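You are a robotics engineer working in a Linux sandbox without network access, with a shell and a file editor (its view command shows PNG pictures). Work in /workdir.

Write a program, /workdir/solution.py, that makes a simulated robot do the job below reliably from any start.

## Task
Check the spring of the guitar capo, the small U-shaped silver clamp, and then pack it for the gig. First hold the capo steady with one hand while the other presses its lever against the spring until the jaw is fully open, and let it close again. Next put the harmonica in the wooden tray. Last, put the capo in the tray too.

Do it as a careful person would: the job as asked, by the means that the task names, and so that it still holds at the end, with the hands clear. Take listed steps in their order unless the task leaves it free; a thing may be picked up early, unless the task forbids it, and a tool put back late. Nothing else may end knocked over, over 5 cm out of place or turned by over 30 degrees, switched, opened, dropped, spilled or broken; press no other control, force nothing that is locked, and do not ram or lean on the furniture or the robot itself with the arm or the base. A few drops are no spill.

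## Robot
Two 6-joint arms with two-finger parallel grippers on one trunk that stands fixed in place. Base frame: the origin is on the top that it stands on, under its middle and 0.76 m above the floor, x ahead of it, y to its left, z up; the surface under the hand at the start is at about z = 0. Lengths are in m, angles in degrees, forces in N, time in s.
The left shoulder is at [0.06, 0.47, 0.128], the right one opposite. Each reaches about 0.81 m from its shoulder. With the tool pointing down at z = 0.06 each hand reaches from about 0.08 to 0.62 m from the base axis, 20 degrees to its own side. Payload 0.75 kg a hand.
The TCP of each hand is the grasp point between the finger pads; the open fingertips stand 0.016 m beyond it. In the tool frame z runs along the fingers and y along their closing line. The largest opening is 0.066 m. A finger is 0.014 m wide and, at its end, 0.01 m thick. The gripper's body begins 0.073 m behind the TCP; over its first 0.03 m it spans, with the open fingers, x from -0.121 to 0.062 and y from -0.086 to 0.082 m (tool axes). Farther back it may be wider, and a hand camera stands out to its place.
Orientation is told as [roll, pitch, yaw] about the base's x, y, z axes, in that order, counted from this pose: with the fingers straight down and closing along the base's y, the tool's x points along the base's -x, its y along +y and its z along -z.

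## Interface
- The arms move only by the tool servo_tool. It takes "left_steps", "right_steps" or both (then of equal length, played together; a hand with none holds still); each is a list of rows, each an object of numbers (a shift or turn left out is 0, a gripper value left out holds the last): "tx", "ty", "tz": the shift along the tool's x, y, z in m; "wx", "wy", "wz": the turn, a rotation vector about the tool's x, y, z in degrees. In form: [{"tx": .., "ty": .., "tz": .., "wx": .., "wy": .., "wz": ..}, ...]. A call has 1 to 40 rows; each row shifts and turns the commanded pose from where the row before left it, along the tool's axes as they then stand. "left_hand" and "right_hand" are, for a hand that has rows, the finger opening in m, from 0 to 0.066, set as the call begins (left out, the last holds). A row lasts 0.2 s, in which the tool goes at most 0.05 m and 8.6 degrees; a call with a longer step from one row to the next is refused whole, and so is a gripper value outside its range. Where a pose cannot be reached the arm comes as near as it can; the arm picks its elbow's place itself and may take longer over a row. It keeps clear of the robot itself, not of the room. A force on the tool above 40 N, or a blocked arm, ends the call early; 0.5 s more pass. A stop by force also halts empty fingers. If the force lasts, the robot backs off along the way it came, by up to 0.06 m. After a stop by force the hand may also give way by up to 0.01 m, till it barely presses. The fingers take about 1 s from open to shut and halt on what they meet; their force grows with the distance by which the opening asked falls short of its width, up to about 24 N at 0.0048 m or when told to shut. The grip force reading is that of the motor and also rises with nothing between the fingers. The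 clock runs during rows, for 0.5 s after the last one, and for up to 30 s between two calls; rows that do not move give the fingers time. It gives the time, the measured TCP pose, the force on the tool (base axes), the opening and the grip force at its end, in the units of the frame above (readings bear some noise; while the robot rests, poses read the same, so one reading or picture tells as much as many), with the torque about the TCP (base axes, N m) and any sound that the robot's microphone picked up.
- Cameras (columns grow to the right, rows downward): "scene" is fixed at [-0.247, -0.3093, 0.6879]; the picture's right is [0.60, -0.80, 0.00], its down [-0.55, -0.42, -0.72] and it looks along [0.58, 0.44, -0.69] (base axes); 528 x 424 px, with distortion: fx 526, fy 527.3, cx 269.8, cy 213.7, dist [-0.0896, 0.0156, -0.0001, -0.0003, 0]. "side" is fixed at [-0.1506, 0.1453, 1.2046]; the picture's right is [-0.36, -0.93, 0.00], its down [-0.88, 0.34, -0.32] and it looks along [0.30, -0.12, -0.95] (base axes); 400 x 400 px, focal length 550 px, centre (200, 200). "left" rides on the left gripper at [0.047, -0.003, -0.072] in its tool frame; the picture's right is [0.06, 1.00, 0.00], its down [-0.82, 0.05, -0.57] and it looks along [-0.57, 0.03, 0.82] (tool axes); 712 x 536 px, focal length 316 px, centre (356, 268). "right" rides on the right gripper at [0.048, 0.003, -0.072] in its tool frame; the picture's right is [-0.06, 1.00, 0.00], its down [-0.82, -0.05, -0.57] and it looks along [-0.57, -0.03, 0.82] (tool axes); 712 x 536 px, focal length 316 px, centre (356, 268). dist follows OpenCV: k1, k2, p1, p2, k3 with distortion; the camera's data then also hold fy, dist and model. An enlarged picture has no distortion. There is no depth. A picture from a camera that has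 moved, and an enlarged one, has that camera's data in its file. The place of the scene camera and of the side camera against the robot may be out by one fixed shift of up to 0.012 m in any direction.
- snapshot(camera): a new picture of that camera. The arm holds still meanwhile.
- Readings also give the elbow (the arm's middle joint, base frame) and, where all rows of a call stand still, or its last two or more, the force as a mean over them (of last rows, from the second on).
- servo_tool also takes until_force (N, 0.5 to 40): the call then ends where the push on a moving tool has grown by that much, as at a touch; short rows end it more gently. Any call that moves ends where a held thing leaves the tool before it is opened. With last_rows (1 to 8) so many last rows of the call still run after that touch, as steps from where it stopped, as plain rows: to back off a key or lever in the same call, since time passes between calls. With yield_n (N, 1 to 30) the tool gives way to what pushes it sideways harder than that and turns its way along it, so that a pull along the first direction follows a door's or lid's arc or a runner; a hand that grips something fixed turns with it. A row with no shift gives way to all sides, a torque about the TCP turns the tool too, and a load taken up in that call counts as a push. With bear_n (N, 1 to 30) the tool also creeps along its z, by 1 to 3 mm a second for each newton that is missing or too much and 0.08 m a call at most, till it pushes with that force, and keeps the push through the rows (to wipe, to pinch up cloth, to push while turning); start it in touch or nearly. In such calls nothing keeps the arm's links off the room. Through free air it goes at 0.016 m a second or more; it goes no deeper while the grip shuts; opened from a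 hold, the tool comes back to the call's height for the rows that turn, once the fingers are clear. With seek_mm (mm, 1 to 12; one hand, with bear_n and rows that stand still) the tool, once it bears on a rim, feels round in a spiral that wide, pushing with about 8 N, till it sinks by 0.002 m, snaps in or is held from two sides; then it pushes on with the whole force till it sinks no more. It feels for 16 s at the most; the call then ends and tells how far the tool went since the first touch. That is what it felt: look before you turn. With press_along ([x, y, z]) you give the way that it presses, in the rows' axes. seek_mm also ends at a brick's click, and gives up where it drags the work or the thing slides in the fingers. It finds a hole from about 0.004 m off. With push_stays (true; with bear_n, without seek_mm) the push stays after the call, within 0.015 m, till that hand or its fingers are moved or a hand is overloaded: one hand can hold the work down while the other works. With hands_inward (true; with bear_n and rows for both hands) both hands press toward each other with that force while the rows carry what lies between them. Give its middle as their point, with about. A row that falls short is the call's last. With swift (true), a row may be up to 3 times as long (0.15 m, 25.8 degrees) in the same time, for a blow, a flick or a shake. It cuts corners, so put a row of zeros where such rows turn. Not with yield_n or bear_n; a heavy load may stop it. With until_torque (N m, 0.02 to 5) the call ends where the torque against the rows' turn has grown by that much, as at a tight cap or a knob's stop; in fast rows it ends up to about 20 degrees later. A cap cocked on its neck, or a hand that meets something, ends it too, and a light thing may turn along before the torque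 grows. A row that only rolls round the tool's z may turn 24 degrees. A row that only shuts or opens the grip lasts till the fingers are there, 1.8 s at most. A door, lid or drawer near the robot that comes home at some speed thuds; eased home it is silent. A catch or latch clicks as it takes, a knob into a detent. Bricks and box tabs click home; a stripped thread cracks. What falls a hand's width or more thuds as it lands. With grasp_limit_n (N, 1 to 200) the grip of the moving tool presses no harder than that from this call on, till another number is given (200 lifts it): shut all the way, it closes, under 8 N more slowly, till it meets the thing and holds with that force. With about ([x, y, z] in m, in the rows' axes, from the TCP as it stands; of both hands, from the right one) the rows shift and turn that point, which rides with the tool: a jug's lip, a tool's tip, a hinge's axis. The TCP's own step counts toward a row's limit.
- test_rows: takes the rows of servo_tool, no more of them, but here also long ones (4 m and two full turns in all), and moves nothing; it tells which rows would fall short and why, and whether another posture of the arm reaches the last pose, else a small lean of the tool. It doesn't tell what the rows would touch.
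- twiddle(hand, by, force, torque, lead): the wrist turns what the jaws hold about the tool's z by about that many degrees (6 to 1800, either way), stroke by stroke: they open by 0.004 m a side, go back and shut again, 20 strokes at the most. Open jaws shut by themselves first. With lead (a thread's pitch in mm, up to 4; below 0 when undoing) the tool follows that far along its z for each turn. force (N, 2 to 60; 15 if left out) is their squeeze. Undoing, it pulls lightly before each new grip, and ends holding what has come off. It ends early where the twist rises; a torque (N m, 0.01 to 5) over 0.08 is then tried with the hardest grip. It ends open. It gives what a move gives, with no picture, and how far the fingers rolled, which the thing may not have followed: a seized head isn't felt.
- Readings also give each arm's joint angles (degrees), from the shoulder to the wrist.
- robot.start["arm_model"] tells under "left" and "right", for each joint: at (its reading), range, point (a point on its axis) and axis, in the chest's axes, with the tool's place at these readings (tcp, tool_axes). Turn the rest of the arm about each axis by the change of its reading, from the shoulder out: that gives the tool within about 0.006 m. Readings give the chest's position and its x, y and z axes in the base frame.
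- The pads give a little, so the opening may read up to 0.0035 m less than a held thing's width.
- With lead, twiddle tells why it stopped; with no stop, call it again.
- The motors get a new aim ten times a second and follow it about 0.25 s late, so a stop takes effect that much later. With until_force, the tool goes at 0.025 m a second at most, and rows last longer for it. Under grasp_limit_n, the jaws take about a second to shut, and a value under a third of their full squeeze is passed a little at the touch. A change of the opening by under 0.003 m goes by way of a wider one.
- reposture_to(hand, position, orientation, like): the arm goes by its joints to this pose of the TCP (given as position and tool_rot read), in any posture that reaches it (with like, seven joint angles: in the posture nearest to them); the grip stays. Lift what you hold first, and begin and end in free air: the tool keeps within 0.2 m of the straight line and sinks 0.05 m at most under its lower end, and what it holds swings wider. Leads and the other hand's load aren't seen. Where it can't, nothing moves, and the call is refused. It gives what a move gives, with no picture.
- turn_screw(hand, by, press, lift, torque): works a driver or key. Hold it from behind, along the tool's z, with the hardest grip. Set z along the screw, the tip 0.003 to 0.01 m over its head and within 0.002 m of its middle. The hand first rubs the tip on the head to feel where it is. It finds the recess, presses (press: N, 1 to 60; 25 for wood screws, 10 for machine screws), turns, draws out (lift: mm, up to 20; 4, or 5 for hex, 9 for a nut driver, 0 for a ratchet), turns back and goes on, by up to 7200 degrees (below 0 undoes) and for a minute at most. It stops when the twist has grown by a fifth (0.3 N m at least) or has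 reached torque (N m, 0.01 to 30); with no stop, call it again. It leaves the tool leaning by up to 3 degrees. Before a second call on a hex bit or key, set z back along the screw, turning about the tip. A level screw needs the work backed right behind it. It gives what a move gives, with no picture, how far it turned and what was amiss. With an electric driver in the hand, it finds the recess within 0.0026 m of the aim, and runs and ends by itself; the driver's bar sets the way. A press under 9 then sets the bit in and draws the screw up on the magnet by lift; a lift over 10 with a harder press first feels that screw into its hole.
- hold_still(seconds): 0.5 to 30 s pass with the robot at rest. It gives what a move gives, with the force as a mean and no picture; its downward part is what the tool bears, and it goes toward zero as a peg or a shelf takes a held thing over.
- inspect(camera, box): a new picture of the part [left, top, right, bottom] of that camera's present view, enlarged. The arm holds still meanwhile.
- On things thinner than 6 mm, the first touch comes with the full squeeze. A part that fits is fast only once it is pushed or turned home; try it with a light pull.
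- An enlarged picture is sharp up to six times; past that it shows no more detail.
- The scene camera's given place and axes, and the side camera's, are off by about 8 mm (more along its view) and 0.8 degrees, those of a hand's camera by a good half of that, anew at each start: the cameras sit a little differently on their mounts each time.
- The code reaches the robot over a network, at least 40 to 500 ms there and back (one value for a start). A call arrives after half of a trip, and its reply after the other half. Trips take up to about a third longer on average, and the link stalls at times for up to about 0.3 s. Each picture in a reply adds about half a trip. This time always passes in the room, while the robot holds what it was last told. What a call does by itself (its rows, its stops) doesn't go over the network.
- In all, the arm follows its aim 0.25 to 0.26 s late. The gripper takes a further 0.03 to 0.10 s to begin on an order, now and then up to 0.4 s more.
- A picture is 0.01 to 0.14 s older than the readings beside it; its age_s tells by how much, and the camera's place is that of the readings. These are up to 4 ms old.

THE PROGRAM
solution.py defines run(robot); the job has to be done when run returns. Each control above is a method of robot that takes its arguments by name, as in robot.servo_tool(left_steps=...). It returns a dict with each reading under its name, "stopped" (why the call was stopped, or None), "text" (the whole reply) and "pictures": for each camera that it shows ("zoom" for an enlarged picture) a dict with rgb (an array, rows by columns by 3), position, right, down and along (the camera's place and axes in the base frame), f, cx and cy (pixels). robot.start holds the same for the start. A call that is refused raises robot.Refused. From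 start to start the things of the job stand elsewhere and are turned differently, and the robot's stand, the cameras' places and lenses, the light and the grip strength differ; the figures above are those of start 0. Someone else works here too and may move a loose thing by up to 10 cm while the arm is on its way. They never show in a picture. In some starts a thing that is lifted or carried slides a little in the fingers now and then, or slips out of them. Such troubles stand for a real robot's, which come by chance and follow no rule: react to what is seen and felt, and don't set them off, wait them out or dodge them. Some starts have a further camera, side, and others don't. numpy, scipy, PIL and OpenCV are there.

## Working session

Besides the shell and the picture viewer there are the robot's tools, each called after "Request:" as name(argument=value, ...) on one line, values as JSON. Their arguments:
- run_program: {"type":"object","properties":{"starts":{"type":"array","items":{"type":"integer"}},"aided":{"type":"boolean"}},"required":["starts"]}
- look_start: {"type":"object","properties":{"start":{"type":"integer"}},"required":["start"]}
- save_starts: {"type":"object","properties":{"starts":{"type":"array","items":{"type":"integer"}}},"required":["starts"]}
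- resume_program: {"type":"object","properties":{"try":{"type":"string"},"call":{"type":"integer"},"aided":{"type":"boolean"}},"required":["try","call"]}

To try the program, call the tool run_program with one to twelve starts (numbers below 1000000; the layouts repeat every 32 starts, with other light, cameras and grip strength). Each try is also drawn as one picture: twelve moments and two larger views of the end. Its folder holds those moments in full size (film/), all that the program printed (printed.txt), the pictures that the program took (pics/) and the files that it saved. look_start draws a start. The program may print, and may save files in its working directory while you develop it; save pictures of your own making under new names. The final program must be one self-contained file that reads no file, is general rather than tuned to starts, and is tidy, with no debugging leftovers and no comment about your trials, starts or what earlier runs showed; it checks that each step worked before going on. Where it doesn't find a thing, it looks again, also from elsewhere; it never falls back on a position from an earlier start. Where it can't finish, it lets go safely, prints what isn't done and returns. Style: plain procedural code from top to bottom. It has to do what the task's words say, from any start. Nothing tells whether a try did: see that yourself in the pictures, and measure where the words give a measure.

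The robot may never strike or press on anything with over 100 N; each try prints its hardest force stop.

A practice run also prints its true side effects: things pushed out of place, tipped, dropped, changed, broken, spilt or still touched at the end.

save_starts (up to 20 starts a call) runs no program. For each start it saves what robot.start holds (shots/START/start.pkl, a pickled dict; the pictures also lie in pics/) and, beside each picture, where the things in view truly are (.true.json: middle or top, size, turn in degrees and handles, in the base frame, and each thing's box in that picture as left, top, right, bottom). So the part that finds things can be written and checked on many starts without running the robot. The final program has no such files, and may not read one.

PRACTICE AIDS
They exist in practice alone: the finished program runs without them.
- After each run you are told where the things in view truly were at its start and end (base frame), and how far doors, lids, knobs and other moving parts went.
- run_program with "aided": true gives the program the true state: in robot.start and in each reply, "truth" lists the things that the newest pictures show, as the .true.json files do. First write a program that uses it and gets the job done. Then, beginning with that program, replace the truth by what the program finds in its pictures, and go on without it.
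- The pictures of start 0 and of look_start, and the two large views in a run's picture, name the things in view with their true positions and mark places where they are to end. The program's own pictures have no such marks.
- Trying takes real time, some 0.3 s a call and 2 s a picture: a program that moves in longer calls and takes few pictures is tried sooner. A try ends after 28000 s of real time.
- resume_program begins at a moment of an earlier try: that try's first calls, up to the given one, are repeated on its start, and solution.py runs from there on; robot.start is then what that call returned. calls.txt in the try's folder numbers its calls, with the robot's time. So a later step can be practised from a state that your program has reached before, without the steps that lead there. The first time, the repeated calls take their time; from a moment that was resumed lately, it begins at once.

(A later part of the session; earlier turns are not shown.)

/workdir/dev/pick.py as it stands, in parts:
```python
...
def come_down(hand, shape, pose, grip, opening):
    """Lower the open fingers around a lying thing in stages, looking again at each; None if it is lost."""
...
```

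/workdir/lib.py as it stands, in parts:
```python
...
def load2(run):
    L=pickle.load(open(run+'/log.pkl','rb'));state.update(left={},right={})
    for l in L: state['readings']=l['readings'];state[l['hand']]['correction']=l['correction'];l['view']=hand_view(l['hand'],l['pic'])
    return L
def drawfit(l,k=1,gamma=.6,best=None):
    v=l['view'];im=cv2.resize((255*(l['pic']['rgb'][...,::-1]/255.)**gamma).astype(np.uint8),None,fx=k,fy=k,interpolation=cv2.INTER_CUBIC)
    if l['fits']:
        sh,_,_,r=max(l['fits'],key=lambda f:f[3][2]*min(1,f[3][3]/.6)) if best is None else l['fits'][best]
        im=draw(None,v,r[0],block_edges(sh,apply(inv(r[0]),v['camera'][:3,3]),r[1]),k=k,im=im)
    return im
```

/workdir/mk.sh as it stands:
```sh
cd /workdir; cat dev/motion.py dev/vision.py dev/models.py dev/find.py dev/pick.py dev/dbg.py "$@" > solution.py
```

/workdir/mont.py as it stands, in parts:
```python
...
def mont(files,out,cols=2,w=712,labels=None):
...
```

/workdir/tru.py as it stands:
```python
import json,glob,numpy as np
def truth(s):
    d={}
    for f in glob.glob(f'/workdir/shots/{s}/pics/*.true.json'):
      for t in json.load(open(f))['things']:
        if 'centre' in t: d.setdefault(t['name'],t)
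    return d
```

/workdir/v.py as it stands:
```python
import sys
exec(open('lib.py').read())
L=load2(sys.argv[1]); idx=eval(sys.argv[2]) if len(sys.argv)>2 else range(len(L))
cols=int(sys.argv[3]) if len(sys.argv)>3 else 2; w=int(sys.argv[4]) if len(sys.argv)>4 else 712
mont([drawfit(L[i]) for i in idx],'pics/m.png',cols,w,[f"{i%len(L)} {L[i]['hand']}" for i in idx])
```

Request:
run_program(starts=[0], aided=true)

```text
start 0: the program ran to its end; ended at 95 s after 61 calls; force stops 0; side effects: capo is still touched; picture: runs/014_start0/film.png
truly, at the start (base frame, m): guitar capo middle [0.336, -0.143, 0.006], turned -36.0 degrees; capo jaw middle [0.328, -0.154, 0.006], turned to -0.0 degrees (shut 0.0, open 25.0); harmonica middle [0.209, 0.177, 0.011], turned 50.0 degrees; wooden tray top [0.17, 0.03, 0.006], turned 0.0 degrees; patch lead middle [0.258, -0.225, 0.011]; aa battery middle [0.3, 0.0, 0.007], turned 0.0 degrees; patch lead plug middle [0.199, -0.181, 0.018], turned -90.0 degrees; drive gain knob middle [0.166, -0.148, 0.043], turned to 135.0 degrees (shut 0.0, open 270.0); drive tone knob middle [0.166, -0.182, 0.043], turned to 135.0 degrees (shut 0.0, open 270.0); patch lead plug middle [0.199, -0.269, 0.018], turned -90.0 degrees; wooden tray middle [0.17, 0.03, 0.023], turned 0.0 degrees; echo time knob middle [0.166, -0.268, 0.043], turned to 135.0 degrees (shut 0.0, open 270.0); echo mix knob middle [0.166, -0.302, 0.043], turned to 135.0 degrees (shut 0.0, open 270.0); drive pedal middle [0.13, -0.165, 0.018], turned -90.0 degrees; drive pedal footswitch middle [0.094, -0.165, 0.046], slid to -0.0 (shut 0.0, open 0.002); echo pedal middle [0.13, -0.285, 0.018], turned -90.0 degrees
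truly, at the end (base frame, m): guitar capo middle [0.408, -0.024, 0.096], turned -93.0 degrees; capo jaw middle [0.394, -0.024, 0.097], turned to -0.0 degrees (shut 0.0, open 25.0); harmonica middle [0.209, 0.177, 0.011], turned 50.0 degrees; wooden tray top [0.17, 0.03, 0.006], turned 0.0 degrees; aa battery middle [0.3, 0.0, 0.007], turned 0.0 degrees; patch lead middle [0.258, -0.225, 0.011]; patch lead plug middle [0.199, -0.181, 0.018], turned -90.0 degrees; wooden tray middle [0.17, 0.03, 0.023], turned 0.0 degrees; drive gain knob middle [0.166, -0.148, 0.043], turned to 135.0 degrees (shut 0.0, open 270.0); drive tone knob middle [0.166, -0.182, 0.043], turned to 135.0 degrees (shut 0.0, open 270.0); patch lead plug middle [0.199, -0.269, 0.018], turned -90.0 degrees; drive pedal middle [0.13, -0.165, 0.018], turned -90.0 degrees; echo time knob middle [0.166, -0.268, 0.043], turned to 135.0 degrees (shut 0.0, open 270.0); power strip switch middle [0.502, 0.365, 0.04], turned to 12.0 degrees (shut -12.0, open 12.0); drive pedal footswitch middle [0.094, -0.165, 0.046], slid to -0.0 (shut 0.0, open 0.002); echo mix knob middle [0.166, -0.302, 0.043], turned to 135.0 degrees (shut 0.0, open 270.0)
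truly, parts that move: capo jaw turns from 0 (shut) to 25 (open) degrees: -0 at the start, -0 to 25 on the way, -0 at the end; drive gain knob turns from 0 (shut) to 270 (open) degrees: 135 at the start, 135 to 135 on the way, 135 at the end; drive tone knob turns from 0 (shut) to 270 (open) degrees: 135 at the start, 135 to 135 on the way, 135 at the end; echo time knob turns from 0 (shut) to 270 (open) degrees: 135 at the start, 135 to 135 on the way, 135 at the end; echo mix knob turns from 0 (shut) to 270 (open) degrees: 135 at the start, 135 to 135 on the way, 135 at the end; drive pedal footswitch slides from 0 (shut) to 2 (open) mm: -0 at the start, -0 to -0 on the way, -0 at the end; power strip switch turns from -12 (shut) to 12 (open) degrees: 12 at the start, 12 to 12 on the way, 12 at the end
```

```bash
cd /workdir && cut -c1-200 runs/014_start0/log.txt | sed -n '/held \[/,$p'
```

```text
  22.7 held [-0.0004 -0.0001  0.     -0.0171 -0.0178 -0.0129]
  27.8   move right [420. -40.  95.] err [1.  1.1 2.7] 0.2 F [2.5, 0.4, 4.7] open 0.0088 
  33.5   move left [380. 150. 200.] err [0.2 0.2 0.7] 0.2 F [14.2, -15.6, 6.5] open 0.0 
  38.6   move left [405.9  51.9 145.3] err [-0.3 -0.3  0. ] 0.4 F [13.2, -7.3, -3.5] open 0.0 
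  38.6    fit 5 capo [400.6 -26.7  95.9] [ -1.5  55.9 -95.9] jaw 0.0 match 0.98 seen 0.99
  38.6 offset [ 0.0042 -0.0046  0.0092  0.0769  0.0389 -0.0439]
  43.5   move left [403.4  12.9 132.5] err [-0.1  0.7 -0.7] 0.4 F [-12.4, 10.1, -0.1] open 0.0 
  43.5    fit 6 capo [402.8 -26.5  94. ] [ -2.6  56.9 -96.8] jaw 0.0 match 0.98 seen 0.87
  43.5 offset [ 0.005  -0.0023  0.0081  0.0747  0.0576 -0.0502]
  46.2   move left [404.9   1.8 125.9] err [-0.1 -0.1 -0.8] 0.1 F [-12.8, 11.5, 1.8] open 0.0 
  46.2    fit 7 capo [403.3 -25.7  93.6] [ -3.6  57.5 -97.6] jaw -0.0 match 0.98 seen 0.75
  46.2 offset [ 0.0046 -0.0018  0.0075  0.0669  0.0696 -0.0552]
  48.0   move left [404.1 -13.7 117.4] err [ 0.2  0.4 -1. ] 0.3 F [-11.6, 11.8, 0.6] open 0.0 
  48.0    fit 8 capo [405.3 -16.6  93.8] [ -0.7  52.1 -90.8] jaw 0.2 match 0.99 seen 0.54
  48.0    fit 9 capo [404.6 -26.7  92.7] [ -3.7  58.3 -98.4] jaw 0.9 match 0.97 seen 0.67
  48.0 open 0.0 18.8 true [-0.0] held [-1.4192  0.3776  0.3496  1.1935 -1.5454  0.3644] tip [-11.0538  -2.25     6.3134]
  51.8 asked 0.005
  51.8    fit 10 capo [405.7 -16.5  92.4] [ -1.6  51.8 -92.4] jaw 3.6 match 0.99 seen 0.55
  51.8    fit 11 capo [405.2 -27.   92.2] [ -3.4  58.  -97.7] jaw 2.9 match 0.97 seen 0.68
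  51.8 open 0.0015 0.1 true [2.2] held [-0.7573  0.3617 -0.5746  1.5074 -1.7964 -0.4648] tip [-11.4646  -2.8505   7.0603]
  55.5 asked 0.009
  55.5    fit 12 capo [406.3 -16.8  92. ] [ -0.6  51.9 -91.9] jaw 6.1 match 0.99 seen 0.57
  55.5    fit 13 capo [405.7 -26.3  92.6] [ -2.5  58.  -97.3] jaw 4.3 match 0.95 seen 0.67
  55.5 open 0.0033 0.1 true [4.6] held [-0.7664  0.3061 -0.6539  2.0052 -1.7801 -0.2283] tip [-10.3074  -3.1448   7.9018]
  59.3 asked 0.013
  59.3    fit 14 capo [407.1 -18.5  91.6] [ -1.3  52.6 -92. ] jaw 10.3 match 0.97 seen 0.56
  59.3    fit 15 capo [405.3 -26.1  92.1] [ -0.7  58.7 -93.6] jaw 8.1 match 0.98 seen 0.66
  59.3 open 0.0068 0.1 true [9.7] held [-1.3532  0.446   0.1692  1.2984 -0.8829 -0.288 ] tip [-8.9279 -3.7146  8.7587]
  63.2 asked 0.017
  63.2    fit 16 capo [406.9 -18.4  90.6] [ -1.8  51.7 -93.1] jaw 16.3 match 0.95 seen 0.56
  63.2    fit 17 capo [405.7 -24.6  92. ] [ -2.   58.8 -95.1] jaw 14.5 match 0.91 seen 0.65
  63.2 open 0.0106 0.0 true [14.7] held [-1.2466  0.6523  0.0209  1.819  -1.6578 -0.7699] tip [-7.2155 -5.8185  9.6858]
  66.7 asked 0.021
  66.7    fit 18 capo [406.7 -18.6  89.1] [ -4.2  51.9 -94.5] jaw 20.9 match 0.96 seen 0.55
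  66.7    fit 19 capo [405.9 -25.   92.1] [ -3.5  59.9 -97.1] jaw 21.1 match 0.93 seen 0.63
  66.7 open 0.014 0.0 true [20.1] held [-0.7346  0.384   0.0584  0.5245 -1.3111 -1.2518] tip [-6.8296 -7.5496  9.1097]
  70.4 asked 0.025
  70.4    fit 20 capo [405.9 -17.8  89.4] [ -4.8  51.1 -95.7] jaw 25.4 match 0.96 seen 0.57
  70.4    fit 21 capo [404.8 -24.3  91.8] [ -4.1  60.8 -97.4] jaw 26.1 match 0.92 seen 0.63
  70.4 open 0.0169 0.1 true [24.3] held [-1.4015  0.5019  0.0274  1.0844 -2.0079 -1.8231] tip [-6.5392 -8.3222  8.4446]
  74.1 asked 0.029
  74.1    fit 22 capo [405.4 -17.3  89. ] [ -5.3  51.1 -95.8] jaw 26.2 match 0.94 seen 0.54
  74.1    fit 23 capo [405.1 -26.5  94.2] [  -8.    57.3 -100.5] jaw 21.2 match 0.79 seen 0.57
  74.1 open 0.0183 0.0 true [25.0] held [-1.6449  0.914   0.3098  0.7277 -1.9358 -1.8387] tip [-4.4833 -9.7117  4.8134]
  77.9 asked 0.033
  77.9    fit 24 capo [404.1 -16.6  88.6] [ -5.1  51.4 -95.2] jaw 25.4 match 0.92 seen 0.54
  77.9    fit 25 capo [404.2 -26.1  93.7] [ -4.3  56.9 -98.2] jaw 4.0 match 0.82 seen 0.66
  77.9 open 0.0182 0.1 true [25.0] held [-1.5375  0.5786  0.284   0.4735 -1.6534 -1.4454] tip [-4.9681 -9.9951  4.936 ]
  81.8 asked 0.02
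  81.8    fit 26 capo [403.3 -16.   88.2] [ -3.4  51.9 -93.3] jaw 20.0 match 0.96 seen 0.56
  81.8    fit 27 capo [403.8 -25.5  90.6] [  -5.    60.5 -101.6] jaw 22.4 match 0.97 seen 0.63
  81.8 open 0.0134 0.1 true [19.0] held [-0.536   0.4278 -0.1588  0.7723 -1.541  -0.7271] tip [-8.5721 -9.1333  6.7366]
  85.5 asked 0.01
  85.5    fit 28 capo [404.3 -16.4  88.6] [ -1.8  52.1 -92.1] jaw 7.7 match 0.98 seen 0.57
  85.5    fit 29 capo [404.4 -23.2  93.8] [ -2.1  55.9 -97.4] jaw 8.2 match 0.87 seen 0.60
  85.5 open 0.0052 0.1 true [6.7] held [-0.5576  0.3176 -0.4909  1.4357 -1.3534 -0.1837] tip [-4.9445 -4.1965  8.0538]
  89.2 asked 0
  89.2    fit 30 capo [403.6 -15.7  89.7] [ -1.2  51.5 -91.2] jaw 0.8 match 0.99 seen 0.53
  89.2    fit 31 capo [403.8 -24.   93.1] [ -2.   57.6 -97.8] jaw 1.0 match 0.89 seen 0.68
  89.2 open 0.0003 19.4 true [-0.0] held [-1.0135  0.5074  0.177   1.3278 -2.097   0.2821] tip [-7.8559 -1.8662  9.5751]
  94.0   move left [409.2  39.3 145.1] err [ 0.6 -1.4  0.8] 0.2 F [14.0, -11.2, -4.7] open 0.0003 
  94.0    fit 32 capo [404.2 -15.5  89.2] [ -0.6  50.9 -91.9] jaw 1.2 match 1.00 seen 0.56
  94.0    fit 33 capo [400.6 -24.8  93.4] [ -2.4  60.  -98.1] jaw 1.9 match 0.85 seen 0.99
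  94.0 open 0.0003 19.3 true [-0.0] held [-0.7515  0.5449 -0.3668  2.4087 -2.6134 -0.0016] tip [-61.3248   1.6584 -22.7652]
```

```bash
cd /workdir
python - <<'E'
exec(open('lib.py').read())
L=load2('runs/014_start0')
ims=[drawfit(L[i]) for i in (5,8,9,22,23)]+[cv2.imread(sorted(glob.glob('runs/014_start0/pics/*scene.png'))[-1])]
mont(ims,'pics/m.png',3,600)
E
```

```text
(no output)
```

View /workdir/pics/m.png

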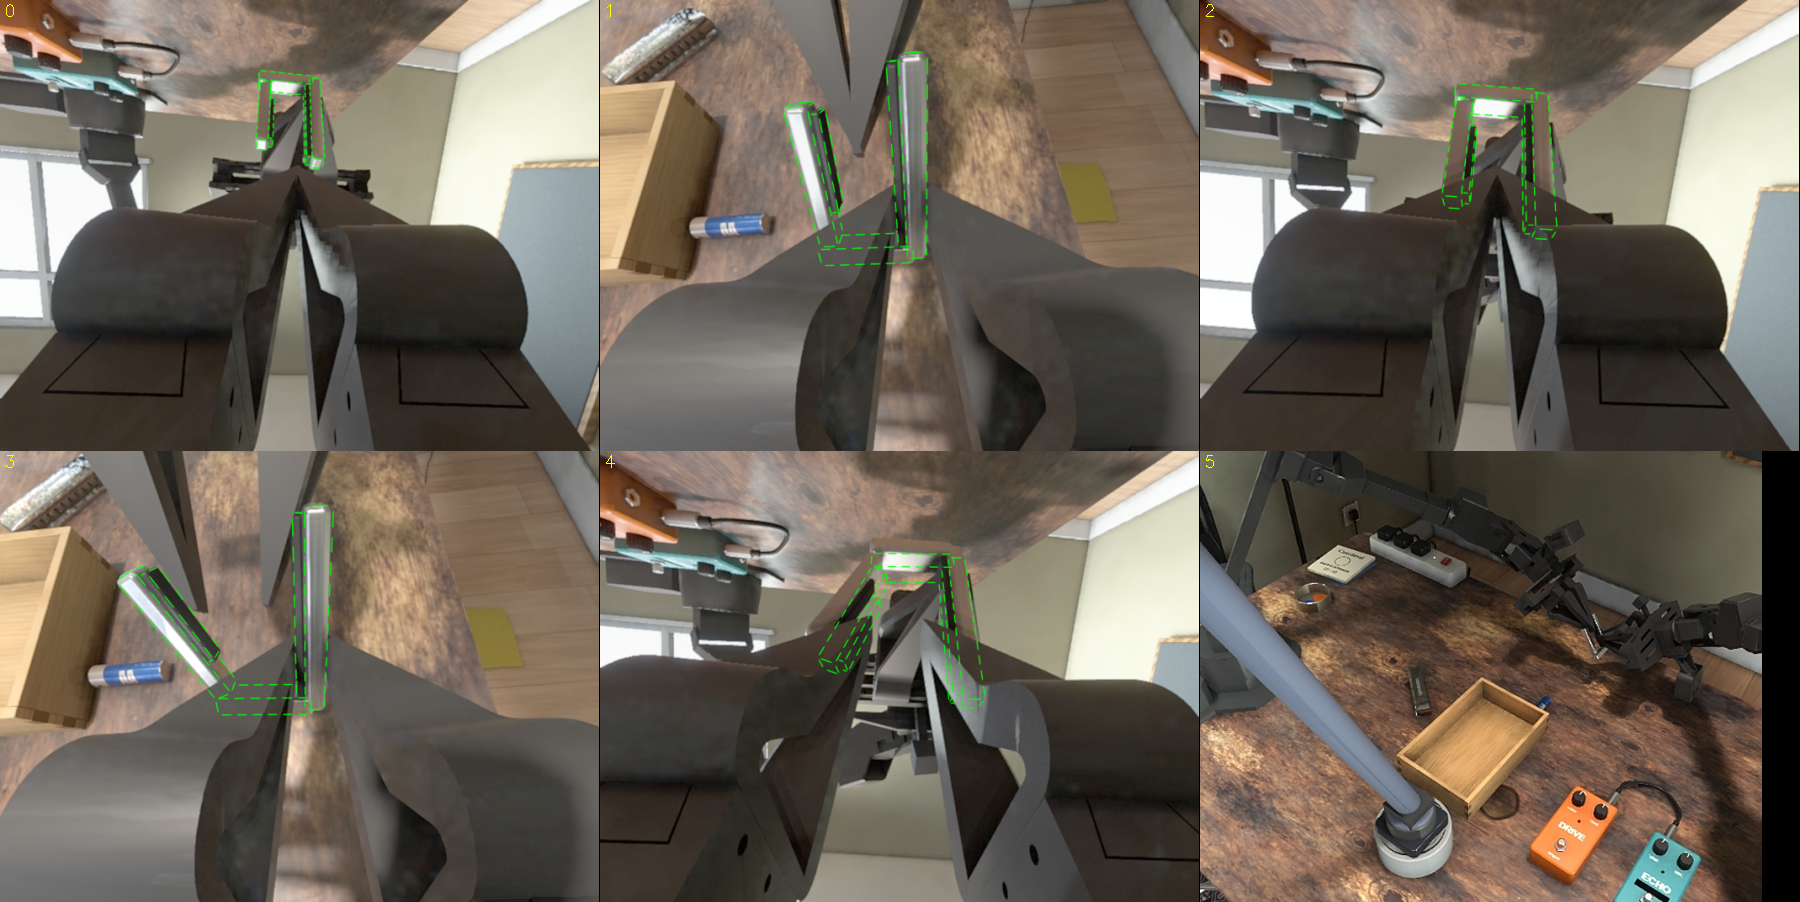

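```bash
cd /workdir && python - <<'E'
from tru import truth
import numpy as np
for s in range(32):
    d=truth(s);c=d['guitar capo'];h=d['harmonica'];t=d['wooden tray']
    dc=np.hypot(c['centre'][0]-.06,c['centre'][1]+.47);dh=np.hypot(h['centre'][0]-.06,h['centre'][1]-.47)
    az=np.degrees(np.arctan2(c['centre'][1]+.47,c['centre'][0]-.06))
    print(s,'c',c['centre'][:2],round(c['yaw']),'d%.2f'%dc,'q7',round((az-c['yaw']+180)%360-180),'| h',h['centre'][:2],round(h['yaw']),'d%.2f'%dh,'| t',t['centre'][:2])
E
```

```text
0 c [0.336, -0.143] -36 d0.43 q7 86 | h [0.209, 0.177] 50 d0.33 | t [0.17, 0.03]
1 c [0.468, -0.086] 108 d0.56 q7 -65 | h [0.155, 0.224] 52 d0.26 | t [0.22, 0.03]
2 c [0.446, -0.025] 103 d0.59 q7 -54 | h [0.159, 0.352] -70 d0.15 | t [0.22, 0.08]
3 c [0.445, -0.07] 54 d0.56 q7 -8 | h [0.165, 0.334] 173 d0.17 | t [0.17, 0.08]Traceback (most recent call last):
  File "<stdin>", line 4, in <module>
KeyError: 'wooden tray'
```

```bash
cd /workdir && python - <<'E'
from tru import truth
import numpy as np
for s in range(4,32):
    d=truth(s);c=d['guitar capo'];h=d.get('harmonica',dict(centre=[9,9],yaw=0));t=d.get('wooden tray',dict(centre=[9,9]))
    dc=np.hypot(c['centre'][0]-.06,c['centre'][1]+.47);dh=np.hypot(h['centre'][0]-.06,h['centre'][1]-.47)
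    az=np.degrees(np.arctan2(c['centre'][1]+.47,c['centre'][0]-.06))
    print(s,'c %.2f %.2f'%tuple(c['centre'][:2]),'d%.2f'%dc,'q7',round((az-c['yaw']+180)%360-180),'| h %.2f %.2f'%tuple(h['centre'][:2]),round(h['yaw']),'d%.2f'%dh,'| t',*t['centre'][:2])
E
```

```text
4 c 0.34 -0.09 d0.47 q7 11 | h 0.37 0.24 19 d0.39 | t 9 9
5 c 0.29 -0.11 d0.43 q7 117 | h 0.14 0.30 -152 d0.19 | t 0.17 0.03
6 c 0.38 -0.08 d0.51 q7 84 | h 0.18 0.32 -17 d0.19 | t 0.22 0.03
7 c 0.37 -0.03 d0.54 q7 -135 | h 0.25 0.23 -137 d0.30 | t 0.17 0.08
8 c 0.39 -0.00 d0.57 q7 74 | h 0.19 0.23 30 d0.27 | t 0.17 0.03
9 c 0.41 -0.15 d0.47 q7 130 | h 0.26 0.30 102 d0.26 | t 0.17 0.03
10 c 0.39 -0.21 d0.42 q7 162 | h 0.28 0.26 58 d0.30 | t 0.17 0.03
11 c 0.28 -0.12 d0.42 q7 -53 | h 0.23 0.31 108 d0.24 | t 0.17 0.03
12 c 0.42 -0.18 d0.46 q7 158 | h 0.10 0.25 -54 d0.22 | t 0.17 0.03
13 c 0.39 -0.01 d0.57 q7 -179 | h 0.24 0.35 117 d0.21 | t 0.17 0.08
14 c 0.28 -0.05 d0.48 q7 177 | h 0.10 0.28 134 d0.20 | t 0.17 0.08
15 c 0.33 -0.24 d0.36 q7 7 | h 0.18 0.21 -48 d0.29 | t 0.17 0.03
16 c 0.36 0.00 d0.56 q7 70 | h 0.17 0.27 73 d0.22 | t 0.17 0.08
17 c 0.40 0.00 d0.58 q7 167 | h 0.26 0.23 151 d0.31 | t 0.17 0.03
18 c 0.37 -0.21 d0.41 q7 100 | h 0.25 0.13 -8 d0.39 | t 0.17 0.03
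19 c 0.39 -0.18 d0.44 q7 -41 | h 0.24 0.38 99 d0.20 | t 0.22 0.08
20 c 0.39 -0.05 d0.53 q7 -11 | h 0.29 0.24 -130 d0.33 | t 0.17 0.03
21 c 0.43 -0.24 d0.43 q7 46 | h 0.17 0.23 53 d0.27 | t 0.22 0.03
22 c 0.38 -0.15 d0.45 q7 45 | h 0.23 0.31 -129 d0.23 | t 0.17 0.08
23 c 0.49 -0.06 d0.59 q7 -116 | h 0.31 0.15 -19 d0.40 | t 0.22 0.03
24 c 0.39 -0.23 d0.40 q7 175 | h 0.20 0.27 -81 d0.24 | t 0.22 -0.02
25 c 0.39 -0.17 d0.44 q7 -66 | h 0.34 0.16 -11 d0.42 | t 0.22 0.03
26 c 0.35 -0.10 d0.47 q7 -118 | h 0.30 0.30 82 d0.29 | t 0.17 0.03
27 c 0.42 -0.17 d0.47 q7 -106 | h 0.26 0.17 88 d0.36 | t 0.22 -0.02
28 c 0.36 -0.06 d0.51 q7 113 | h 0.19 0.29 -4 d0.22 | t 0.17 0.08
29 c 0.30 -0.12 d0.42 q7 27 | h 0.18 0.25 0 d0.25 | t 0.17 0.03
30 c 0.33 -0.18 d0.39 q7 149 | h 0.17 0.28 -17 d0.22 | t 0.17 0.03
31 c 0.36 -0.13 d0.46 q7 -44 | h 0.24 0.19 135 d0.33 | t 0.17 0.03
```

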